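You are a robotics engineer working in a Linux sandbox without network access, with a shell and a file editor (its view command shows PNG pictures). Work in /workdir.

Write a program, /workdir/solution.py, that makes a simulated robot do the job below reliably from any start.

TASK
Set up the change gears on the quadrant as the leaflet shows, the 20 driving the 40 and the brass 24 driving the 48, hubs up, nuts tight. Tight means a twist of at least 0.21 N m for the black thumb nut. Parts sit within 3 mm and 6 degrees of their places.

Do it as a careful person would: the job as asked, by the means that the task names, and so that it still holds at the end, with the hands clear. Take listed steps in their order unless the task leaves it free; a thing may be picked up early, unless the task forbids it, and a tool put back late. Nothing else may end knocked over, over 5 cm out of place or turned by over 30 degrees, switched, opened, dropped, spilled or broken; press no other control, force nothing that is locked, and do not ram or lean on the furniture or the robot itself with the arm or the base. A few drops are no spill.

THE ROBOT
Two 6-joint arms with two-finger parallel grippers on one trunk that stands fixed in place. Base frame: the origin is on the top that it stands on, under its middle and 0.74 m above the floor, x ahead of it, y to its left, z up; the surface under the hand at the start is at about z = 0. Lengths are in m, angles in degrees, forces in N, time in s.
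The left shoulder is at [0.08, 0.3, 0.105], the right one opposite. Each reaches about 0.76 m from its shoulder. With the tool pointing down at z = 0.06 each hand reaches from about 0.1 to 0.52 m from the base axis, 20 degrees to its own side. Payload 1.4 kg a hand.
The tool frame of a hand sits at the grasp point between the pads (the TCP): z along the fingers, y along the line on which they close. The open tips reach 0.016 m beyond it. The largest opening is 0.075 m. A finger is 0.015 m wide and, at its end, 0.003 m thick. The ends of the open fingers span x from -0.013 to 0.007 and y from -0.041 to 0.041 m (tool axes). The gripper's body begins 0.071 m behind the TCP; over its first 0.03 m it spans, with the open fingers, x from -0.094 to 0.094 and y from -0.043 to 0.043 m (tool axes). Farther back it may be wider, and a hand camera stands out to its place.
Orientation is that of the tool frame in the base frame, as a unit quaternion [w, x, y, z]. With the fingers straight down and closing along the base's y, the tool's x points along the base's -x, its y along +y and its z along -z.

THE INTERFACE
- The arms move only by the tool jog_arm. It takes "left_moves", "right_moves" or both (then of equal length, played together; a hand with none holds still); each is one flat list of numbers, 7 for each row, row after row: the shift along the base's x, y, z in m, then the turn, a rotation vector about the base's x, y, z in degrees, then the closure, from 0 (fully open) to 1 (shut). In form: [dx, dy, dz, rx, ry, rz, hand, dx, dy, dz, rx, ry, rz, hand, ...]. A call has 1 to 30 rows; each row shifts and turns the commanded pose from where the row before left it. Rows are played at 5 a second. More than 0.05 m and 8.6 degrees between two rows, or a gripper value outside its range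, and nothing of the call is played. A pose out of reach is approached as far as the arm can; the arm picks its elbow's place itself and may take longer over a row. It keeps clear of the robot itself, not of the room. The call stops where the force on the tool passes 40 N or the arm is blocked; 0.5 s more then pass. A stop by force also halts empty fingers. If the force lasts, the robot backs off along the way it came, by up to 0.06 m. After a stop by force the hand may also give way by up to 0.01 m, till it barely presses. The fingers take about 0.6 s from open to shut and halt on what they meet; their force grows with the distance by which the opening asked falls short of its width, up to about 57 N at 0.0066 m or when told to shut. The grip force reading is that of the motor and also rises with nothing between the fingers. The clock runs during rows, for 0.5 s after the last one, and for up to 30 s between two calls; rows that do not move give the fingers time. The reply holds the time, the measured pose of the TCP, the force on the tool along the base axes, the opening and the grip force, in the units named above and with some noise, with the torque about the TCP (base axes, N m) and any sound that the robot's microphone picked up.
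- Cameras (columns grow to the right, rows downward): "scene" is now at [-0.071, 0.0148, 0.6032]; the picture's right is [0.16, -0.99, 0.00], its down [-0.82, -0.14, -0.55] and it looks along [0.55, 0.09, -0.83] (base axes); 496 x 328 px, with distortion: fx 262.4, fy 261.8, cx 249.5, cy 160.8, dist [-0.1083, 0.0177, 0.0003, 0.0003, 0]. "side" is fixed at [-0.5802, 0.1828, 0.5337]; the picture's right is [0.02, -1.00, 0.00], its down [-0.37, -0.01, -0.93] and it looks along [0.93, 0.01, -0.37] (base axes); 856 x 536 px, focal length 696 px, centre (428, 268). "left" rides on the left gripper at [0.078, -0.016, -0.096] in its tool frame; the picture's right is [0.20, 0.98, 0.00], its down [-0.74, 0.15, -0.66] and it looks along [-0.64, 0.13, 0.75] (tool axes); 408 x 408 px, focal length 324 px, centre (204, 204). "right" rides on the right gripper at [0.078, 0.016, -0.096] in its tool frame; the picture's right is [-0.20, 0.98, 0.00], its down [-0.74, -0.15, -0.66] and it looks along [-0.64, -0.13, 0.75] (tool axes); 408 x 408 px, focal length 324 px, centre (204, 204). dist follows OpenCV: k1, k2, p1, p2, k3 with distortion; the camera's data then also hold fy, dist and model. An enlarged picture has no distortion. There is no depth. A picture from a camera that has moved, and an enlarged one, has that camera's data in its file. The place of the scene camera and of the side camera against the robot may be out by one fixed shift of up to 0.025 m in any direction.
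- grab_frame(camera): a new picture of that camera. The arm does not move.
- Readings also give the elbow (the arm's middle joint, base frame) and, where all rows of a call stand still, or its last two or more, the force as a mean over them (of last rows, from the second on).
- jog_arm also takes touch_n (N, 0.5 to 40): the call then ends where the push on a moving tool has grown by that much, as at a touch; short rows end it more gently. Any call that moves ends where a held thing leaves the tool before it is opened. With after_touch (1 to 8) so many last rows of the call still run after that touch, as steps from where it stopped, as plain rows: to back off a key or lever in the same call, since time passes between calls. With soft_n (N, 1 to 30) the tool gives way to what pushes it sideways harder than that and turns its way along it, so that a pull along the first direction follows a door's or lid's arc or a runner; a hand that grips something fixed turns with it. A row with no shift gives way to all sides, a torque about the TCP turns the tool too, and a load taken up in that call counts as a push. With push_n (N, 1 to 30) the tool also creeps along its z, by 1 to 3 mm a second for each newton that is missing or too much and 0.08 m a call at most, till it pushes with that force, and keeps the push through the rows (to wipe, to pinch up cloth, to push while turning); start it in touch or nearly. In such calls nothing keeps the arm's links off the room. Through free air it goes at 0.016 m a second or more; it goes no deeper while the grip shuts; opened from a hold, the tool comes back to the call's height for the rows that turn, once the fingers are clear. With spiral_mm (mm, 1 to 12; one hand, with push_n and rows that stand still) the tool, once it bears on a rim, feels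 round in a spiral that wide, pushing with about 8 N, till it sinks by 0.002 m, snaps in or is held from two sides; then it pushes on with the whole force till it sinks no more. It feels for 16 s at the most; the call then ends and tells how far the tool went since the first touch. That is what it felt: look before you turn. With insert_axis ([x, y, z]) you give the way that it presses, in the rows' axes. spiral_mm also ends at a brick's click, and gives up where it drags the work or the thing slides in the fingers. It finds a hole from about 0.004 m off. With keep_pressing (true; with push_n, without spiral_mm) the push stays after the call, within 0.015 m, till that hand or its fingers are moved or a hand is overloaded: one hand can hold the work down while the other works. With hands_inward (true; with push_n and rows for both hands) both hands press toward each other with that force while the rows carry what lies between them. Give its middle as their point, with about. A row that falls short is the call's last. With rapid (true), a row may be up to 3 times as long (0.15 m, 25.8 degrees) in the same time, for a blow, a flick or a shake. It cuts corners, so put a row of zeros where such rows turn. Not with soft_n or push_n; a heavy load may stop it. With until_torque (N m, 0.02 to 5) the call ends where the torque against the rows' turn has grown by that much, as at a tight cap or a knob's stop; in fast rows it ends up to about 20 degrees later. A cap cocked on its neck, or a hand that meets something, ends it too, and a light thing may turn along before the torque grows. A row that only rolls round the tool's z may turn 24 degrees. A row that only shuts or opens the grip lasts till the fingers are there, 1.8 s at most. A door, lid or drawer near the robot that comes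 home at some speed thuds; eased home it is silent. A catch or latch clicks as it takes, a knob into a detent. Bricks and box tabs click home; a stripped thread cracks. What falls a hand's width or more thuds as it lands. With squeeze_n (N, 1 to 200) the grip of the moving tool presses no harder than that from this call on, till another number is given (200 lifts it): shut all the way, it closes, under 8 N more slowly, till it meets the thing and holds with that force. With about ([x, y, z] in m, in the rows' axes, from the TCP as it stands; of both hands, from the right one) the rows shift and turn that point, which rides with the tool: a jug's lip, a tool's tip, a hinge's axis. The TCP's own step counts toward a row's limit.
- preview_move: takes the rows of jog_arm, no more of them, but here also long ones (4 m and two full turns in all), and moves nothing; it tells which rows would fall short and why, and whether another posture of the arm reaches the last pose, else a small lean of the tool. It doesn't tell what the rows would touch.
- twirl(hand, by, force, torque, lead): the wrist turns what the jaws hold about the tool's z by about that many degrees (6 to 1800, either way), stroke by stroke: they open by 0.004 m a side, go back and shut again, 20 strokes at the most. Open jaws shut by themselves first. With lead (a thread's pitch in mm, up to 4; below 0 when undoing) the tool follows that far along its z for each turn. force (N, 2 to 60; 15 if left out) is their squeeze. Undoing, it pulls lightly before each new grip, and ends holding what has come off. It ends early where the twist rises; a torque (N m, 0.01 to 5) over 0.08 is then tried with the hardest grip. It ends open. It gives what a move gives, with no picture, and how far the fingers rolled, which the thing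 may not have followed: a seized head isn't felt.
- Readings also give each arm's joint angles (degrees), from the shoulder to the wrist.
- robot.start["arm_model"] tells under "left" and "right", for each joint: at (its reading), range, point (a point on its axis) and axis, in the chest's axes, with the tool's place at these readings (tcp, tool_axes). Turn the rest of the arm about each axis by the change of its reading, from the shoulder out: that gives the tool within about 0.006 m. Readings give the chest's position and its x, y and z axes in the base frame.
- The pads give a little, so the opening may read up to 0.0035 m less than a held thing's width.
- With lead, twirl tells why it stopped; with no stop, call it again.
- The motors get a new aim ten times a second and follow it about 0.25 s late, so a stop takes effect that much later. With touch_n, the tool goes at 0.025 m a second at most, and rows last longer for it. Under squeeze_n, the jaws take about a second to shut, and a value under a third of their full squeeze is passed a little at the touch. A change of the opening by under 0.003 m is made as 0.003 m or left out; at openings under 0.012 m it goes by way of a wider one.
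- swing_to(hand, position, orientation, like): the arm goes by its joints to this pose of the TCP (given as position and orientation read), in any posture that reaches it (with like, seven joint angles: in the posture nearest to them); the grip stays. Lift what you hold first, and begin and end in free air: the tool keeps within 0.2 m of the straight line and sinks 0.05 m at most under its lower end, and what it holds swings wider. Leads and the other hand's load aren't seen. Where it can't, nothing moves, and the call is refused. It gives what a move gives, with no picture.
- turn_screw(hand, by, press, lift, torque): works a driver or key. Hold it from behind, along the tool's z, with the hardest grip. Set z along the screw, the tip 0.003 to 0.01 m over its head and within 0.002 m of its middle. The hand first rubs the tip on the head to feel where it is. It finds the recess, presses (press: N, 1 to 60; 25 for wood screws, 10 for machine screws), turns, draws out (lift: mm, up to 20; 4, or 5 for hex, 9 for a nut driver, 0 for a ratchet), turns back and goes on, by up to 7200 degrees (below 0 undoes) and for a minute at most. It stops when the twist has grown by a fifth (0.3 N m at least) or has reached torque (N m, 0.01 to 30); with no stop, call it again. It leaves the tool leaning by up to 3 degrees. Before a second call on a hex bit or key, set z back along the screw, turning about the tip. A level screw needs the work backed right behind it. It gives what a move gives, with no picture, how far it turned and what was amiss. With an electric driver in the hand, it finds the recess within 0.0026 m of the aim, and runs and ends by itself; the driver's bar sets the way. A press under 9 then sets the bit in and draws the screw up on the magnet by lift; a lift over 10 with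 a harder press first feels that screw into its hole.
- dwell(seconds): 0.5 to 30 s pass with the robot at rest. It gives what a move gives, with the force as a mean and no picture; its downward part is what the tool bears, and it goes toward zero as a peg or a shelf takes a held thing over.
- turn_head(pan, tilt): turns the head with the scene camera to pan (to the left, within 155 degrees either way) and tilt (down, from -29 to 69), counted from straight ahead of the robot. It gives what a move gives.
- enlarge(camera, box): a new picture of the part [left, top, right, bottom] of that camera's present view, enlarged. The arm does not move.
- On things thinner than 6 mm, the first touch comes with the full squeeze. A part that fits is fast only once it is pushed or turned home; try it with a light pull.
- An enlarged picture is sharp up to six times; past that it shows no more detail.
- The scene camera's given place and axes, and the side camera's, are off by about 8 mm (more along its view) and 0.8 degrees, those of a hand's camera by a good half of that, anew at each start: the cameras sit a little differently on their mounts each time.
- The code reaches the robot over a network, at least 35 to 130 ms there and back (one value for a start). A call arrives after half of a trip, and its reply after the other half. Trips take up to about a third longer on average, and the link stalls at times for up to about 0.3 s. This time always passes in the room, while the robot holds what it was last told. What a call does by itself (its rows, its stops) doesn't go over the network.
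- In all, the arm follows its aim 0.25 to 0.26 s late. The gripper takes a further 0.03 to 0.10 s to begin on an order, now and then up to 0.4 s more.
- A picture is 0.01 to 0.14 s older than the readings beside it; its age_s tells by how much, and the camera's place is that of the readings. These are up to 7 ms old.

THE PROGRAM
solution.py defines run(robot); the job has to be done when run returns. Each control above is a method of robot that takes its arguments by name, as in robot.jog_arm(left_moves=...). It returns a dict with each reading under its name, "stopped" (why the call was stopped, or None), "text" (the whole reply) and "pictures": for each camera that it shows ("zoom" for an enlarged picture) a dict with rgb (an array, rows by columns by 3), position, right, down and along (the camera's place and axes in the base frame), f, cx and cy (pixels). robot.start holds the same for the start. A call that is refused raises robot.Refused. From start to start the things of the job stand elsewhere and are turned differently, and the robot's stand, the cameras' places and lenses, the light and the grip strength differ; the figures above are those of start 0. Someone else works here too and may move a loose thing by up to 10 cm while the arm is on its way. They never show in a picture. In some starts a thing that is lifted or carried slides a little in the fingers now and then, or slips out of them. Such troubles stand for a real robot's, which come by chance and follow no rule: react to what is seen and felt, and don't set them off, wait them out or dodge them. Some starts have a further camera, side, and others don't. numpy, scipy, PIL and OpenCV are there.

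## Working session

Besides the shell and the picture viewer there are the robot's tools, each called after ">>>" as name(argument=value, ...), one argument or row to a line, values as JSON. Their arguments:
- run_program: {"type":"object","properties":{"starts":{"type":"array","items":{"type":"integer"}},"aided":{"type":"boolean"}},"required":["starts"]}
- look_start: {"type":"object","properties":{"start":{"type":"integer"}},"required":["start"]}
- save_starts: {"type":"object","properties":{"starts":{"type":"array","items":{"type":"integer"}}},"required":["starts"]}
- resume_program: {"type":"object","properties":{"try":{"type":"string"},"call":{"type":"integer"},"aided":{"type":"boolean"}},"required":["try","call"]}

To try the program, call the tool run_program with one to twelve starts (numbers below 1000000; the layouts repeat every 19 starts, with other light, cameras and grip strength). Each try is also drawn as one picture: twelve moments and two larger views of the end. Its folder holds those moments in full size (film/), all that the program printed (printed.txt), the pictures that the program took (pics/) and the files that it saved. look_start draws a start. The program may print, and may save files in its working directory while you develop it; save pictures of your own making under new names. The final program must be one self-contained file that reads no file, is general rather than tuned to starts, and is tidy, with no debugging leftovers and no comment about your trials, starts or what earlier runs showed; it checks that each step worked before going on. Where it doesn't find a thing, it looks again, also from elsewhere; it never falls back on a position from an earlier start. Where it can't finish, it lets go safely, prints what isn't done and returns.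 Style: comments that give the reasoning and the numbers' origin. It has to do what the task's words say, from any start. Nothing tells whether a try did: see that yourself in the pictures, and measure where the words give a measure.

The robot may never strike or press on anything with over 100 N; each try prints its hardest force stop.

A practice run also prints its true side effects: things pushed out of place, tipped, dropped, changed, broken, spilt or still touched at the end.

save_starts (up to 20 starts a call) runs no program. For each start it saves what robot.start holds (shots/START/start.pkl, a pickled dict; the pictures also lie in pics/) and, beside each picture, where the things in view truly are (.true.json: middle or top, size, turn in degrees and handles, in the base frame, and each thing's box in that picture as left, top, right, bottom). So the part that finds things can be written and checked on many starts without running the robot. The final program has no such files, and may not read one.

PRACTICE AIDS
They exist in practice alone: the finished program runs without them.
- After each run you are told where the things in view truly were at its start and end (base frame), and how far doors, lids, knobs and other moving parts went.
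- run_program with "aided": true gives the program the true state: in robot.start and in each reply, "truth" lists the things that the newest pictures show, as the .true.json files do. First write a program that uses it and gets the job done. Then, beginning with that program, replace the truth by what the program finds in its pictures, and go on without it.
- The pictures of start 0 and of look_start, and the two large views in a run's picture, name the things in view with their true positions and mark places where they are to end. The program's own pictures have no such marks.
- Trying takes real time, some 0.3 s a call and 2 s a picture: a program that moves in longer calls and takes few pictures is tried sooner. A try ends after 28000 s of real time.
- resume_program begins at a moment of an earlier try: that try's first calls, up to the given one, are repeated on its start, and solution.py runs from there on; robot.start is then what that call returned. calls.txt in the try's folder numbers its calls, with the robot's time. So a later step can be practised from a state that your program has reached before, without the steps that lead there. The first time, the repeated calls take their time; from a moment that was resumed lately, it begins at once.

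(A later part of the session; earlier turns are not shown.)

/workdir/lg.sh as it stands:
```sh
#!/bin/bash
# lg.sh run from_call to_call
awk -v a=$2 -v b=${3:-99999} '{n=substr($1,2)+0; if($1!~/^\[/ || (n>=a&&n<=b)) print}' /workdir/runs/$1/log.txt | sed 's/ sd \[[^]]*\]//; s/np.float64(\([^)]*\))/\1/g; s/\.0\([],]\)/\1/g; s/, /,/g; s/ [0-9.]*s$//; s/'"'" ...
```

>>> run_program(
  starts=[172,189,178,179,180,181,184,185],
  aided=true,
)

```text
start 172: the program ran to its end; ended at 3764 s after 1759 calls; force stops 0; side effects: none; picture: runs/025_start172/film.png
truly, at the start (base frame, m): keyed bush middle [0.464, 0.361, 0.022], turned 36.0 degrees; gear washer middle [0.176, -0.021, 0.023], turned -155.0 degrees; keyed bush middle [0.592, 0.196, 0.022], turned -151.0 degrees; gear washer middle [0.132, -0.041, 0.023], turned -155.0 degrees; keyed bush middle [0.344, 0.297, 0.022], turned 163.0 degrees; gear washer middle [0.089, -0.062, 0.023], turned -155.0 degrees; twenty tooth gear middle [0.467, 0.547, 0.01], turned -133.0 degrees; forty tooth gear middle [0.497, 0.239, 0.01], turned -114.0 degrees; twenty-four tooth gear middle [0.432, 0.049, 0.01], turned 173.0 degrees; forty-eight tooth gear middle [0.281, -0.114, 0.01], turned -136.0 degrees; red gear spacer middle [0.365, -0.012, 0.01], turned 121.0 degrees; red gear spacer middle [0.074, 0.07, 0.01], turned -148.0 degrees; black thumb nut middle [0.021, -0.146, 0.009], turned 103.0 degrees; black thumb nut middle [0.16, -0.223, 0.009], turned -152.0 degrees; black thumb nut middle [0.417, 0.18, 0.009], turned -168.0 degrees; thirty-two tooth gear middle [0.651, 0.24, 0.01], turned -132.0 degrees
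truly, at the end (base frame, m): keyed bush middle [0.333, 0.127, 0.056], turned -142.0 degrees; gear washer middle [0.384, 0.158, 0.081], turned -155.0 degrees; keyed bush middle [0.293, 0.066, 0.056], turned 107.0 degrees; gear washer middle [0.332, 0.127, 0.081], turned -118.0 degrees; keyed bush middle [0.385, 0.158, 0.056], turned 75.0 degrees; gear washer middle [0.293, 0.067, 0.081], turned -110.0 degrees; twenty tooth gear middle [0.385, 0.157, 0.048], turned 76.0 degrees; forty tooth gear middle [0.333, 0.128, 0.048], turned -143.0 degrees; twenty-four tooth gear middle [0.333, 0.127, 0.068], turned -144.0 degrees; forty-eight tooth gear middle [0.293, 0.066, 0.068], turned 108.0 degrees; red gear spacer middle [0.292, 0.066, 0.048], turned 108.0 degrees; red gear spacer middle [0.385, 0.158, 0.068], turned 76.0 degrees; black thumb nut middle [0.293, 0.066, 0.093], turned -85.0 degrees; black thumb nut middle [0.332, 0.127, 0.093], turned 30.0 degrees; black thumb nut middle [0.385, 0.158, 0.093], turned -107.0 degrees; gear leaflet middle [0.541, -0.097, 0.133], turned -133.0 degrees
Trouble: injected slip
Trouble: injected slip
Trouble: injected slip
Trouble: injected slip
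Trouble: the fingers did not get hold of the spacer
Trouble: the spacer is not where it was
Trouble: injected slip
Trouble: injected slip
Trouble: injected slip
Trouble: injected slip
Trouble: injected slip
Trouble: the left arm stopped in row 6 (left hand): the held thing left the tool; the commanded pose is now the measured one
The change gears are set up and the nuts are tight.

start 189: the program ran to its end; ended at 4970 s after 2443 calls; force stops 0; side effects: none; picture: runs/025_start189/film.png
truly, at the start (base frame, m): keyed bush middle [0.407, 0.308, 0.022], turned -105.0 degrees; gear washer middle [0.183, 0.078, 0.023], turned -126.0 degrees; keyed bush middle [0.454, 0.256, 0.022], turned -64.0 degrees; gear washer middle [0.155, 0.039, 0.023], turned -126.0 degrees; keyed bush middle [0.485, 0.601, 0.022], turned -48.0 degrees; gear washer middle [0.127, 0.0, 0.023], turned -126.0 degrees; twenty tooth gear middle [0.422, 0.498, 0.01], turned -44.0 degrees; forty tooth gear middle [0.534, 0.42, 0.01], turned 66.0 degrees; twenty-four tooth gear middle [0.27, 0.345, 0.01], turned 144.0 degrees; forty-eight tooth gear middle [0.339, 0.019, 0.01], turned 52.0 degrees; red gear spacer middle [0.134, 0.141, 0.01], turned -37.0 degrees; red gear spacer middle [0.25, -0.077, 0.01], turned -24.0 degrees; black thumb nut middle [0.467, 0.199, 0.009], turned -30.0 degrees; black thumb nut middle [0.118, 0.225, 0.009], turned 167.0 degrees; black thumb nut middle [0.253, -0.291, 0.009], turned -174.0 degrees; thirty-two tooth gear middle [0.651, 0.311, 0.01], turned -132.0 degrees
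truly, at the end (base frame, m): keyed bush middle [0.332, 0.198, 0.056], turned 168.0 degrees; gear washer middle [0.385, 0.228, 0.081], turned -58.0 degrees; keyed bush middle [0.385, 0.228, 0.056], turned -180.0 degrees; gear washer middle [0.332, 0.198, 0.081], turned -6.0 degrees; keyed bush middle [0.293, 0.137, 0.056], turned 158.0 degrees; gear washer middle [0.293, 0.137, 0.081], turned -93.0 degrees; twenty tooth gear middle [0.385, 0.228, 0.048], turned 178.0 degrees; forty tooth gear middle [0.332, 0.198, 0.048], turned 166.0 degrees; twenty-four tooth gear middle [0.333, 0.198, 0.068], turned 169.0 degrees; forty-eight tooth gear middle [0.293, 0.138, 0.068], turned 161.0 degrees; red gear spacer middle [0.293, 0.138, 0.048], turned 157.0 degrees; red gear spacer middle [0.385, 0.228, 0.068], turned -179.0 degrees; black thumb nut middle [0.385, 0.228, 0.093], turned 5.0 degrees; black thumb nut middle [0.332, 0.198, 0.093], turned 147.0 degrees; black thumb nut middle [0.272, 0.106, 0.078], turned -168.0 degrees; gear leaflet middle [0.515, -0.062, 0.133], turned -137.0 degrees
Trouble: injected slip
Trouble: injected slip
Trouble: the bush is not where it was
Trouble: injected slip
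Trouble: the spacer is not where it was
Trouble: the spacer is not where it was
Trouble: injected slip
Trouble: the left arm stopped in row 12 (left hand): the held thing left the tool; the commanded pose is now the measured one
Trouble: the nut is not where it was
Trouble: the nut is not where it was
Trouble: injected slip
Trouble: the nut is not where it was
Trouble: the nut is not where it was
Trouble: the nut is not where it was
Trouble: the nut is not where it was
Trouble: injected slip
Trouble: injected slip
Trouble: injected slip
Trouble: the nut does not take the thread of stud C
Trouble: the nut does not take the thread of stud C
Trouble: the nut does not take the thread of stud C
Trouble: the nut does not take the thread of stud C
Trouble: the nut does not take the thread of stud C
Trouble: the nut does not take the thread of stud C
Trouble: injected slip
Trouble: the left arm stopped in row 16 (left hand): the held thing left the tool; the commanded pose is now the measured one
Trouble: the nut is not on stud C
Stopped: 10 attempts at one step failed
Not done: nut on stud C

start 178: the program ran to its end; ended at 520 s after 267 calls; force stops 0; side effects: none; picture: runs/025_start178/film.png
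truly, at the start (base frame, m): keyed bush middle [0.552, 0.3, 0.022], turned 102.0 degrees; gear washer middle [0.22, 0.095, 0.023], turned -116.0 degrees; keyed bush middle [0.377, 0.324, 0.022], turned -86.0 degrees; gear washer middle [0.199, 0.051, 0.023], turned -116.0 degrees; keyed bush middle [0.456, 0.36, 0.022], turned 82.0 degrees; gear washer middle [0.178, 0.008, 0.023], turned -116.0 degrees; twenty tooth gear middle [0.49, 0.108, 0.01], turned -84.0 degrees; forty tooth gear middle [0.583, 0.409, 0.01], turned -37.0 degrees; twenty-four tooth gear middle [0.359, 0.49, 0.01], turned 125.0 degrees; forty-eight tooth gear middle [0.376, -0.026, 0.01], turned -119.0 degrees; red gear spacer middle [0.295, 0.031, 0.01], turned 46.0 degrees; red gear spacer middle [0.154, -0.1, 0.01], turned -146.0 degrees; black thumb nut middle [0.291, 0.251, 0.009], turned 17.0 degrees; black thumb nut middle [0.197, -0.261, 0.009], turned -94.0 degrees; black thumb nut middle [0.283, -0.18, 0.009], turned -77.0 degrees; peg strip middle [0.199, 0.051, 0.012], turned -116.0 degrees
truly, at the end (base frame, m): keyed bush middle [0.43, 0.214, 0.042], turned -171.0 degrees; gear washer middle [0.22, 0.095, 0.023], turned -116.0 degrees; keyed bush middle [0.455, 0.228, 0.056], turned 178.0 degrees; gear washer middle [0.199, 0.051, 0.023], turned -116.0 degrees; keyed bush middle [0.403, 0.198, 0.056], turned 164.0 degrees; gear washer middle [0.178, 0.008, 0.023], turned -116.0 degrees; twenty tooth gear middle [0.49, 0.108, 0.01], turned -84.0 degrees; forty tooth gear middle [0.583, 0.409, 0.01], turned -37.0 degrees; twenty-four tooth gear middle [0.359, 0.49, 0.01], turned 125.0 degrees; forty-eight tooth gear middle [0.376, -0.026, 0.01], turned -119.0 degrees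; red gear spacer middle [0.295, 0.031, 0.01], turned 46.0 degrees; red gear spacer middle [0.154, -0.1, 0.01], turned -146.0 degrees; black thumb nut middle [0.291, 0.251, 0.009], turned 17.0 degrees; black thumb nut middle [0.197, -0.261, 0.009], turned -94.0 degrees; black thumb nut middle [0.283, -0.18, 0.009], turned -77.0 degrees; peg strip middle [0.199, 0.051, 0.012], turned -116.0 degrees
Trouble: injected slip
Trouble: injected slip
Trouble: injected slip
Trouble: neither hand can get at the bush
Trouble: neither hand can get at the bush
Trouble: neither hand can get at the bush
Trouble: neither hand can get at the bush
Trouble: neither hand can get at the bush
Trouble: neither hand can get at the bush
Trouble: neither hand can get at the bush
Trouble: neither hand can get at the bush
Trouble: neither hand can get at the bush
Stopped: 10 attempts at one step failed
Not done: bush on stud C, 20-tooth gear on stud A, spacer on stud C, 40-tooth gear on stud B, spacer on stud A, 24-tooth gear on stud B, 48-tooth gear on stud C, washer on stud A, washer on stud B, washer on stud C, nut on stud A, nut on stud B, nut on stud C

start 179: the program ran to its end; ended at 4719 s after 2280 calls; force stops 0; side effects: none; picture: runs/025_start179/film.png
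truly, at the start (base frame, m): keyed bush middle [0.352, 0.537, 0.022], turned -125.0 degrees; gear washer middle [0.313, -0.059, 0.023], turned -163.0 degrees; keyed bush middle [0.462, 0.319, 0.022], turned -95.0 degrees; gear washer middle [0.268, -0.074, 0.023], turned -163.0 degrees; keyed bush middle [0.652, 0.481, 0.022], turned -92.0 degrees; gear washer middle [0.222, -0.088, 0.023], turned -163.0 degrees; twenty tooth gear middle [0.693, 0.424, 0.01], turned 30.0 degrees; forty tooth gear middle [0.328, 0.419, 0.01], turned 17.0 degrees; twenty-four tooth gear middle [0.554, 0.224, 0.01], turned 59.0 degrees; forty-eight tooth gear middle [0.391, 0.035, 0.01], turned 31.0 degrees; red gear spacer middle [0.127, -0.088, 0.01], turned -163.0 degrees; red gear spacer middle [0.333, -0.145, 0.01], turned 83.0 degrees; black thumb nut middle [0.223, 0.134, 0.009], turned -126.0 degrees; black thumb nut middle [0.165, 0.163, 0.009], turned -171.0 degrees; black thumb nut middle [0.108, -0.154, 0.009], turned -148.0 degrees; peg strip middle [0.268, -0.074, 0.012], turned -163.0 degrees
truly, at the end (base frame, m): keyed bush middle [0.403, 0.198, 0.056], turned 169.0 degrees; gear washer middle [0.455, 0.229, 0.081], turned -133.0 degrees; keyed bush middle [0.455, 0.228, 0.056], turned -180.0 degrees; gear washer middle [0.403, 0.197, 0.081], turned -118.0 degrees; keyed bush middle [0.364, 0.137, 0.056], turned 155.0 degrees; gear washer middle [0.364, 0.137, 0.081], turned -118.0 degrees; twenty tooth gear middle [0.455, 0.228, 0.048], turned 178.0 degrees; forty tooth gear middle [0.403, 0.198, 0.048], turned 167.0 degrees; twenty-four tooth gear middle [0.403, 0.198, 0.068], turned 169.0 degrees; forty-eight tooth gear middle [0.363, 0.137, 0.068], turned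 155.0 degrees; red gear spacer middle [0.455, 0.228, 0.068], turned -179.0 degrees; red gear spacer middle [0.364, 0.137, 0.048], turned 157.0 degrees; black thumb nut middle [0.455, 0.228, 0.093], turned -18.0 degrees; black thumb nut middle [0.403, 0.198, 0.093], turned -29.0 degrees; black thumb nut middle [0.364, 0.137, 0.093], turned -19.0 degrees; peg strip middle [0.267, -0.074, 0.012], turned -163.0 degrees
Trouble: injected slip
Trouble: injected slip
Trouble: injected slip
Trouble: the 40-tooth gear is not seen in the hand
Trouble: injected slip
Trouble: the 40-tooth gear is not on stud B
Trouble: no 40-tooth gear was found
Trouble: no 40-tooth gear was found
Trouble: injected slip
Trouble: injected slip
Trouble: injected slip
Trouble: injected slip
The change gears are set up and the nuts are tight.

start 180: the program ran to its end; ended at 3288 s after 1565 calls; force stops 0; side effects: none; picture: runs/025_start180/film.png
truly, at the start (base frame, m): keyed bush middle [0.402, 0.192, 0.022], turned 120.0 degrees; gear washer middle [0.13, 0.142, 0.023], turned -150.0 degrees; keyed bush middle [0.569, 0.51, 0.022], turned 8.0 degrees; gear washer middle [0.089, 0.117, 0.023], turned -150.0 degrees; keyed bush middle [0.416, 0.368, 0.022], turned 108.0 degrees; gear washer middle [0.048, 0.093, 0.023], turned -150.0 degrees; twenty tooth gear middle [0.235, 0.198, 0.01], turned -152.0 degrees; forty tooth gear middle [0.5, 0.316, 0.01], turned 95.0 degrees; twenty-four tooth gear middle [0.362, 0.452, 0.01], turned -75.0 degrees; forty-eight tooth gear middle [0.276, 0.02, 0.01], turned -128.0 degrees; red gear spacer middle [0.102, -0.131, 0.01], turned -73.0 degrees; red gear spacer middle [0.128, -0.07, 0.01], turned -119.0 degrees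; black thumb nut middle [0.337, 0.363, 0.01], turned 100.0 degrees; black thumb nut middle [0.204, 0.283, 0.009], turned 168.0 degrees; black thumb nut middle [0.185, 0.06, 0.009], turned 160.0 degrees; gear leaflet middle [0.581, 0.07, 0.133], turned -135.0 degrees
truly, at the end (base frame, m): keyed bush middle [0.384, 0.299, 0.056], turned 174.0 degrees; gear washer middle [0.385, 0.299, 0.081], turned -47.0 degrees; keyed bush middle [0.293, 0.208, 0.056], turned -118.0 degrees; gear washer middle [0.332, 0.269, 0.081], turned 0.0 degrees; keyed bush middle [0.332, 0.269, 0.056], turned 159.0 degrees; gear washer middle [0.293, 0.208, 0.081], turned -135.0 degrees; twenty tooth gear middle [0.385, 0.299, 0.048], turned 173.0 degrees; forty tooth gear middle [0.332, 0.269, 0.048], turned 161.0 degrees; twenty-four tooth gear middle [0.332, 0.269, 0.068], turned 161.0 degrees; forty-eight tooth gear middle [0.293, 0.208, 0.068], turned -118.0 degrees; red gear spacer middle [0.385, 0.299, 0.068], turned 176.0 degrees; red gear spacer middle [0.293, 0.208, 0.048], turned -118.0 degrees; black thumb nut middle [0.385, 0.299, 0.093], turned -86.0 degrees; black thumb nut middle [0.332, 0.269, 0.093], turned -158.0 degrees; black thumb nut middle [0.293, 0.208, 0.093], turned -87.0 degrees; gear leaflet middle [0.581, 0.07, 0.133], turned -135.0 degrees
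Trouble: injected slip
Trouble: injected slip
Trouble: injected slip
Trouble: injected slip
Trouble: injected slip
Trouble: injected slip
Trouble: injected slip
Trouble: injected slip
Trouble: injected slip
Trouble: injected slip
Trouble: injected slip
Trouble: injected slip
The change gears are set up and the nuts are tight.

start 181: the program ran to its end; ended at 3199 s after 1574 calls; force stops 0; side effects: none; picture: runs/025_start181/film.png
truly, at the start (base frame, m): keyed bush middle [0.54, 0.357, 0.022], turned -145.0 degrees; gear washer middle [0.289, -0.026, 0.023], turned -148.0 degrees; keyed bush middle [0.333, 0.297, 0.022], turned -54.0 degrees; gear washer middle [0.248, -0.051, 0.023], turned -148.0 degrees; keyed bush middle [0.626, 0.245, 0.022], turned 66.0 degrees; gear washer middle [0.208, -0.077, 0.023], turned -148.0 degrees; twenty tooth gear middle [0.275, 0.396, 0.01], turned -99.0 degrees; forty tooth gear middle [0.697, 0.443, 0.01], turned 5.0 degrees; twenty-four tooth gear middle [0.411, 0.437, 0.01], turned -133.0 degrees; forty-eight tooth gear middle [0.456, 0.055, 0.01], turned -56.0 degrees; red gear spacer middle [0.289, -0.216, 0.01], turned -13.0 degrees; red gear spacer middle [0.376, -0.086, 0.01], turned -40.0 degrees; black thumb nut middle [0.228, 0.044, 0.009], turned 96.0 degrees; black thumb nut middle [0.104, -0.152, 0.009], turned 165.0 degrees; black thumb nut middle [0.136, -0.056, 0.009], turned 140.0 degrees; peg strip middle [0.248, -0.051, 0.012], turned -148.0 degrees
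truly, at the end (base frame, m): keyed bush middle [0.403, 0.198, 0.056], turned 164.0 degrees; gear washer middle [0.456, 0.229, 0.081], turned -148.0 degrees; keyed bush middle [0.456, 0.228, 0.056], turned -173.0 degrees; gear washer middle [0.402, 0.198, 0.081], turned -28.0 degrees; keyed bush middle [0.364, 0.137, 0.056], turned 150.0 degrees; gear washer middle [0.364, 0.137, 0.081], turned -102.0 degrees; twenty tooth gear middle [0.456, 0.228, 0.048], turned -173.0 degrees; forty tooth gear middle [0.403, 0.199, 0.048], turned 162.0 degrees; twenty-four tooth gear middle [0.403, 0.198, 0.068], turned 164.0 degrees; forty-eight tooth gear middle [0.364, 0.137, 0.068], turned 150.0 degrees; red gear spacer middle [0.455, 0.228, 0.068], turned -175.0 degrees; red gear spacer middle [0.364, 0.138, 0.048], turned 149.0 degrees; black thumb nut middle [0.455, 0.228, 0.093], turned -147.0 degrees; black thumb nut middle [0.364, 0.137, 0.093], turned -58.0 degrees; black thumb nut middle [0.403, 0.198, 0.093], turned -72.0 degrees; peg strip middle [0.248, -0.052, 0.012], turned -148.0 degrees
Trouble: injected slip
Trouble: injected slip
Trouble: injected slip
Trouble: injected slip
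Trouble: the fingers did not get hold of the spacer
Trouble: the spacer is not where it was
Trouble: injected slip
Trouble: the left arm stopped in row 8 (left hand): the held thing left the tool; the commanded pose is now the measured one
Trouble: injected slip
Trouble: injected slip
Trouble: injected slip
Trouble: injected slip
The change gears are set up and the nuts are tight.

start 184: the program ran to its end; ended at 3138 s after 1533 calls; force stops 0; side effects: none; picture: runs/025_start184/film.png
truly, at the start (base frame, m): keyed bush middle [0.54, 0.21, 0.022], turned 60.0 degrees; gear washer middle [0.205, 0.097, 0.023], turned -131.0 degrees; keyed bush middle [0.281, 0.418, 0.022], turned 167.0 degrees; gear washer middle [0.173, 0.061, 0.023], turned -131.0 degrees; keyed bush middle [0.474, 0.471, 0.022], turned 90.0 degrees; gear washer middle [0.141, 0.025, 0.023], turned -131.0 degrees; twenty tooth gear middle [0.525, 0.118, 0.01], turned 162.0 degrees; forty tooth gear middle [0.692, 0.437, 0.01], turned 107.0 degrees; twenty-four tooth gear middle [0.486, 0.325, 0.01], turned -173.0 degrees; forty-eight tooth gear middle [0.414, 0.027, 0.01], turned -170.0 degrees; red gear spacer middle [0.185, -0.042, 0.01], turned -151.0 degrees; red gear spacer middle [0.273, -0.131, 0.01], turned 104.0 degrees; black thumb nut middle [0.375, -0.172, 0.009], turned -141.0 degrees; black thumb nut middle [0.332, -0.056, 0.009], turned 108.0 degrees; black thumb nut middle [0.243, 0.274, 0.009], turned -100.0 degrees; gear leaflet middle [0.642, -0.004, 0.133], turned -135.0 degrees
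truly, at the end (base frame, m): keyed bush middle [0.455, 0.228, 0.056], turned 155.0 degrees; gear washer middle [0.455, 0.229, 0.081], turned 12.0 degrees; keyed bush middle [0.403, 0.198, 0.056], turned 164.0 degrees; gear washer middle [0.403, 0.198, 0.081], turned -12.0 degrees; keyed bush middle [0.364, 0.137, 0.056], turned 137.0 degrees; gear washer middle [0.363, 0.138, 0.081], turned -86.0 degrees; twenty tooth gear middle [0.455, 0.229, 0.048], turned 152.0 degrees; forty tooth gear middle [0.403, 0.198, 0.048], turned 163.0 degrees; twenty-four tooth gear middle [0.403, 0.198, 0.068], turned 162.0 degrees; forty-eight tooth gear middle [0.364, 0.138, 0.068], turned 136.0 degrees; red gear spacer middle [0.456, 0.229, 0.068], turned 155.0 degrees; black thumb nut middle [0.364, 0.137, 0.093], turned -113.0 degrees; black thumb nut middle [0.403, 0.198, 0.093], turned -145.0 degrees; black thumb nut middle [0.455, 0.228, 0.093], turned -45.0 degrees; peg strip middle [0.173, 0.061, 0.012], turned -131.0 degrees
Trouble: injected slip
Trouble: injected slip
Trouble: the left arm stopped in row 11 (left hand): the held thing left the tool; the commanded pose is now the measured one
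Trouble: injected slip
Trouble: injected slip
Trouble: injected slip
Trouble: injected slip
Trouble: injected slip
Trouble: injected slip
Trouble: the nut needs the other hand
The change gears are set up and the nuts are tight.

start 185: the program ran to its end; ended at 1934 s after 995 calls; force stops 0; side effects: none; picture: runs/025_start185/film.png
truly, at the start (base frame, m): keyed bush middle [0.619, 0.342, 0.022], turned -138.0 degrees; gear washer middle [0.252, 0.009, 0.023], turned -138.0 degrees; keyed bush middle [0.349, 0.519, 0.022], turned 77.0 degrees; gear washer middle [0.217, -0.023, 0.023], turned -138.0 degrees; keyed bush middle [0.553, 0.353, 0.022], turned -142.0 degrees; gear washer middle [0.181, -0.055, 0.023], turned -138.0 degrees; twenty tooth gear middle [0.716, 0.473, 0.01], turned -163.0 degrees; forty tooth gear middle [0.575, 0.466, 0.01], turned 168.0 degrees; twenty-four tooth gear middle [0.56, 0.178, 0.01], turned 156.0 degrees; forty-eight tooth gear middle [0.258, 0.251, 0.01], turned 31.0 degrees; red gear spacer middle [0.34, 0.083, 0.01], turned -24.0 degrees; red gear spacer middle [0.418, -0.029, 0.01], turned 28.0 degrees; black thumb nut middle [0.493, 0.056, 0.009], turned 58.0 degrees; black thumb nut middle [0.346, 0.368, 0.009], turned -152.0 degrees; black thumb nut middle [0.203, 0.169, 0.009], turned -156.0 degrees; peg strip middle [0.217, -0.023, 0.012], turned -138.0 degrees
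truly, at the end (base frame, m): keyed bush middle [0.403, 0.198, 0.056], turned 177.0 degrees; gear washer middle [0.456, 0.228, 0.081], turned -47.0 degrees; keyed bush middle [0.364, 0.137, 0.056], turned 151.0 degrees; gear washer middle [0.403, 0.198, 0.081], turned -48.0 degrees; keyed bush middle [0.456, 0.228, 0.056], turned -162.0 degrees; gear washer middle [0.183, -0.05, 0.023], turned -146.0 degrees; twenty tooth gear middle [0.456, 0.228, 0.048], turned -164.0 degrees; forty tooth gear middle [0.403, 0.198, 0.048], turned 178.0 degrees; twenty-four tooth gear middle [0.403, 0.198, 0.068], turned 177.0 degrees; forty-eight tooth gear middle [0.364, 0.138, 0.068], turned 151.0 degrees; red gear spacer middle [0.364, 0.137, 0.048], turned 152.0 degrees; red gear spacer middle [0.456, 0.228, 0.068], turned -164.0 degrees; black thumb nut middle [0.493, 0.056, 0.009], turned 58.0 degrees; black thumb nut middle [0.346, 0.368, 0.009], turned -152.0 degrees; black thumb nut middle [0.203, 0.169, 0.009], turned -156.0 degrees; peg strip middle [0.216, -0.023, 0.012], turned -138.0 degrees
Trouble: injected slip
Trouble: injected slip
Trouble: the bush is not where it was
Trouble: injected slip
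Trouble: the fingers did not get hold of the 20-tooth gear
Trouble: injected slip
Trouble: the left arm stopped in row 16 (left hand): the held thing left the tool; the commanded pose is now the measured one
Trouble: injected slip
Trouble: injected slip
Trouble: the washer needs the other hand
Trouble: neither hand can get at the washer
Trouble: neither hand can get at the washer
Trouble: neither hand can get at the washer
Trouble: neither hand can get at the washer
Trouble: neither hand can get at the washer
Trouble: neither hand can get at the washer
Trouble: neither hand can get at the washer
Trouble: neither hand can get at the washer
Stopped: 10 attempts at one step failed
Not done: washer on stud C, nut on stud A, nut on stud B, nut on stud C
```

```bash
cd /workdir && cp -r src my/src_025 && grep -E "INJECT|PRINT|measure_fallen|plan ->|take ->|put_down ->" runs/025_start185/log.txt | sed 's/np.float64(\([^)]*\))/\1/g; s/\.0\([],]\)/\1/g; s/, /,/g' | tac | grep -m1 -B100 INJECT | tac | head -7 | cut -c1-200; echo;  grep -E "INJECT|PRINT|measure_fallen|plan ->|take ->|put_down ->" runs/025_start178/log.txt | sed 's/np.float64(\([^)]*\))/\1/g; s/\.0\([],]\)/\1/g; s/, /,/g' | tac | grep -m1 -B100 INJECT | tac | head -7 | cut -c1-200; echo; grep -E "INJECT|PRINT|measure_fallen|take ->|put_down ->|====" runs/025_start189/log.txt | sed 's/np.float64(\([^)]*\))/\1/g; s/\.0\([],]\)/\1/g; s/, /,/g; s/(\[[0-9]*,[0-9]*,\(81\|93\)\],[0-9]*),*//g' | grep -A100 -m1 "= nut A" | grep -v "injected\|====\|(False" | cut -c1-140 | head -48
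```

```text
[951] INJECT washer [173,-56,80] quadrant [-318,-111,45]
[951] PRINT Trouble: injected slip
[975] plan -> ('washer',[175.6,-46.7,20],0,False,'left','direct',False,'q',[-70,25,94,52,-1,-15],'pitch',8,'lean',8)
[982] measure_fallen -> (True,'washer',[177,-53,11],'tilt',40,'bottom',0,True,'true',[([456,228,81],0),([403,198,81],0),([183,-50,23],40)])
[982] plan -> None
[982] PRINT Trouble: the washer needs the other hand
[983] plan -> None

[225] INJECT bush [406,179,110] quadrant [-3,-35,75]
[225] PRINT Trouble: injected slip
[255] measure_fallen -> (True,'bush',[425,227,31],'tilt',95,'bottom',20,True,'true',[([430,214,42],96),([455,228,56],0),([403,198,56],0)])
[255] plan -> None
[255] PRINT Trouble: neither hand can get at the bush
[256] plan -> None
[256] PRINT Trouble: neither hand can get at the bush

[934] PRINT Trouble: the left arm stopped in row 12 (left hand): the held thing left the tool; the commanded pose is now the measured one
[969] PRINT Trouble: the nut is not where it was
[977] PRINT Trouble: the nut is not where it was
[984] measure_fallen -> (True,'nut',[461,199,14],'tilt',90,'bottom',0,True,'true',[([464,222,14],90)])
[989] measure_fallen -> (True,'nut',[462,202,14],'tilt',89,'bottom',0,True,'true',[([464,222,14],90)])
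[999] take -> ('opening',27,'held',[-10.1,-0.5,15.8],'tilt',44.8)
[1018] put_down -> ([371.1,327.9,0],166,'tilt',0,np.True_)
[1023] measure_fallen -> (True,'nut',[370,329,9],'tilt',0,'bottom',0,False,'true',[])
[1035] take -> ('opening',27.4,'held',[-1.9,-0.4,20.2],'tilt',7.6)
[1046] INJECT nut [383,205,90] quadrant [61,-1,55]
[1079] PRINT Trouble: the nut is not where it was
[1087] PRINT Trouble: the nut is not where it was
[1095] PRINT Trouble: the nut is not where it was
[1103] PRINT Trouble: the nut is not where it was
[1110] measure_fallen -> (True,'nut',[548,332,14],'tilt',89,'bottom',0,True,'true',[([551,353,14],90)])
[1116] measure_fallen -> (True,'nut',[546,330,14],'tilt',88,'bottom',0,True,'true',[([551,353,14],90)])
[1125] take -> ('opening',17.9,'held',[-0.5,-9.4,6.2],'tilt',88.6)
[1142] put_down -> ([395.7,358.4,13.7],90,'tilt',89,True)
[1147] measure_fallen -> (True,'nut',[384,357,14],'tilt',89,'bottom',0,True,'true',[([389,377,14],90)])
[1159] take -> ('opening',27,'held',[-8.3,-0.4,16.2],'tilt',45.2)
[1161] INJECT nut [359,353,98] quadrant [113,140,63]
[1190] measure_fallen -> (True,'nut',[303,345,9],'tilt',178,'bottom',0,True,'true',[([307,366,9],180)])
[1196] measure_fallen -> (True,'nut',[301,344,9],'tilt',180,'bottom',0,True,'true',[([307,366,9],180)])
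[1208] take -> ('opening',27,'held',[-5.6,-0.4,2],'tilt',137.0)
[1228] put_down -> ([327,354.3,16.1],18,'tilt',98,np.True_)
[1233] measure_fallen -> (True,'nut',[332,346,14],'tilt',92,'bottom',0,True,'true',[([334,367,14],90)])
[1241] take -> ('opening',27.4,'held',[12.6,-0.7,10.8],'tilt',73.7)
[1262] put_down -> ([370.3,354.4,-0],39,'tilt',0,np.True_)
[1267] measure_fallen -> (True,'nut',[370,354,9],'tilt',0,'bottom',0,False,'true',[])
[1279] take -> ('opening',27.4,'held',[-1.8,-0.4,22],'tilt',7.9)
[1401] take -> ('opening',27.2,'held',[-8,-0.6,20.3],'tilt',24.4)
[1419] put_down -> ([346.7,351.8,0],-51,'tilt',0,np.False_)
[1434] take -> ('opening',27.4,'held',[-2,-0.3,19.6],'tilt',7.6)
[1445] INJECT nut [329,175,100] quadrant [-0,-1,65]
[1466] put_down -> ([390.3,299.8,0],-62,'tilt',0,np.False_)
[1483] take -> ('opening',27.4,'held',[-2.4,-0.4,19.2],'tilt',7.6)
[1616] take -> ('opening',27.4,'held',[-1.1,0.3,19.1],'tilt',8.2)
[1624] INJECT nut [216,-36,45] quadrant [-202,-129,10]
[1656] measure_fallen -> (True,'nut',[254,-52,9],'tilt',0,'bottom',0,False,'true',[([259,-29,9],180)])
[1666] take -> ('opening',27.4,'held',[-2.7,-0.5,20],'tilt',6.7)
[1711] PRINT Trouble: the nut does not take the thread of stud C
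[1733] put_down -> ([272.6,-2.4,-0],6,'tilt',0,np.False_)
[1749] take -> ('opening',27.4,'held',[-1.1,-0.6,21.5],'tilt',7.0)
[1794] PRINT Trouble: the nut does not take the thread of stud C
[1816] put_down -> ([272.5,-4.4,-0],5,'tilt',0,np.False_)
[1831] take -> ('opening',27.4,'held',[-1.5,-0.6,19.9],'tilt',6.7)
[1873] PRINT Trouble: the nut does not take the thread of stud C
[1894] put_down -> ([272.9,-3.4,-0],6,'tilt',0,np.False_)
```

```bash
cd /workdir && ./lg.sh 025_start178 247 255 | cut -c1-120; ./lg.sh 025_start189 1652 1656 | cut -c1-100; ./lg.sh 025_start189 957 984 | grep -v "  v" | cut -c1-150 | head -14
```

```text
[248] take_stock -> [(was,190,63.0),(was,168,20.0),(was,210,107.0),(48-,366,-13.0),(nut,188,-251.0),(nut,274,-168.0),(nu
[248] survey -> ((12,57),[[774,738,11],[890,625,11]])
[253] take_stock -> [(was,190,63.0),(was,168,20.0),(was,210,107.0),(48-,366,-13.0),(nut,188,-251.0),(nut,274,-168.0),(nu
[255]   v45 bush share 0.45 [-4.1,-1.7,-2,1.9,0.4,1] rng -0.2
[255]   v46 bush share 0.36 [-2.5,-1.6,-0.6,-6,-1.9,4.1] rng -0.3
[255]   v47 bush share 0.36 [-2.6,-0.5,-0.9,4.6,0.9,5.7] rng -0.2
[255]   v48 bush share 0.31 [-2.4,-1,-4,6,0.8,-2.7] rng 0.2
[255]   v49 bush share 0.21 [-3.9,-2.7,-2.2,-5.6,-1.7,5.4] rng -0.2
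[255]   v50 bush share 0.26 [-2.2,-1,-3.2,-0.1,5.3,3.2] rng 0.3
[255] measure_fallen -> (True,bush,[425,227,31],tilt,95,bottom,20,True,true,[([430,214,42],96),([455,228,56],0),([403,19
[255] ===== bush C t 477.7
[255] plan -> None
[255] drag TROUBLE neither hand can get at the bush
[255] PRINT Trouble: neither hand can get at the bush
[255] free_hand (left,[337.1,208.7,135.3],None,74.89999999999999)
[1656]   v356 nut share 0.44 [1.6,-2.2,3.7,-1.4,0.4,0] rng -0.6
[1656]   v357 nut share 0.29 [-0.6,1.4,1.5,-3.8,-2,-0] rng -0.8
[1656]   v358 nut share 0.27 [0.1,0.4,-0.8,2.6,2.7,0] rng 0.2
[1656]   v359 nut share 0.23 [-1.2,1.5,0.7,0.2,4.1,-0.3] rng -0.6
[1656]   v360 nut share 0.20 [0.3,1.7,0.4,5.7,-1.1,-1.2] rng -0.3
[1656]   v361 nut share 0.18 [1.7,0,1.9,-5.8,-8.4,3.2] rng -0.4
[1656]   v362 nut share 0.18 [0.1,-0.4,-0.2,-3.8,-3,-1] rng 0.1
[1656] measure_fallen -> (True,nut,[254,-52,9],tilt,0,bottom,0,False,true,[([385,228,93],0),([332,19
[1656] examine -> (trim,[0,0,-3.7])
[1656] plan -> (nut,[254,-51.6,0],0,False,left,direct,True,q,[-59,28,92,51,2,1],pitch,8,lean,8)
[959] take_stock -> [(nut,244,-313.0),(32-,653,287.0),(nut,117,207.0)]
[959] survey -> ((12,57),[[244,-313,9],[467,198,9],[-67,-23,9]])
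[964] take_stock -> [(nut,244,-313.0),(32-,653,287.0),(nut,117,207.0),(nut*,465,199.0)]
[964] ===== nut A t 1841.6
[964] plan -> (nut,[465.3,198.9,0],0,False,left,direct,False,q,[-11,35,82,55,5,21],pitch,8,lean,8)
[968] measure_fallen -> (False,nut,[465,199,9],tilt,0,bottom,0,True,true,[([464,222,14],90)])
[969] take_stock -> [(nut,244,-313.0),(32-,653,287.0),(nut,117,207.0),(nut*,466,200.0)]
[969] examine TROUBLE the nut is not where it was
[969] PRINT Trouble: the nut is not where it was
[969] free_hand (left,[454.8,203.7,82.8],None,41.6)
[970] free_hand -> left
[970] free_hand (right,[270.9,-291.2,251.5],None,71.4)
[971] free_hand -> right
[972] ===== nut A t 1858.2
```

```bash
cd /workdir && ls && wc -l src/*.py dbg.py && cat mk.sh && ls runs | tail -20
```

```text
__pycache__
ba.py
ctx.sh
dbg.py
ed.py
exp1.py
exp10.py
exp2.py
exp3.py
exp4.py
exp5.py
exp6.py
exp7.py
exp8.py
exp9.py
exp_base.py
f1.py
fake.py
fit0.py
fk.sh
k1.py
k2.py
kin0.py
lay.py
lg.sh
lib.py
mk.sh
mont.py
my
p1.py
p2.py
pics
q1.py
q2.py
rs.sh
runs
shots
solution.py
src
st.py
start0
t1.py
t10.py
t11.py
t12.py
t13.py
t14.py
t15.py
t16.py
t17.py
t18.py
t19.py
t2.py
t20.py
t21.py
t22.py
t23.py
t24.py
t25.py
t26.py
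t27.py
t28.py
t29.py
t3.py
t30.py
t31.py
t4.py
t5.py
t6.py
t7.py
t8.py
t9.py
   132 src/a_geom.py
   230 src/b_shapes.py
   281 src/c_vision.py
   198 src/d_survey.py
   241 src/e_arm.py
   207 src/f_bench.py
   417 src/g_hands.py
   502 src/h_job.py
   130 dbg.py
  2338 total
#!/bin/bash
# mk.sh [extra files]: development build
cd /workdir; for f in src/*.py; do cat $f; echo; echo; done > solution.py; cat dbg.py "$@" >> solution.py; python3 -m py_compile solution.py
023_start171
023_start174
023_start175
023_start177
024_start172
024_start178
024_start179
024_start180
024_start181
024_start183
024_start184
024_start189
025_start172
025_start178
025_start179
025_start180
025_start181
025_start184
025_start185
025_start189
```

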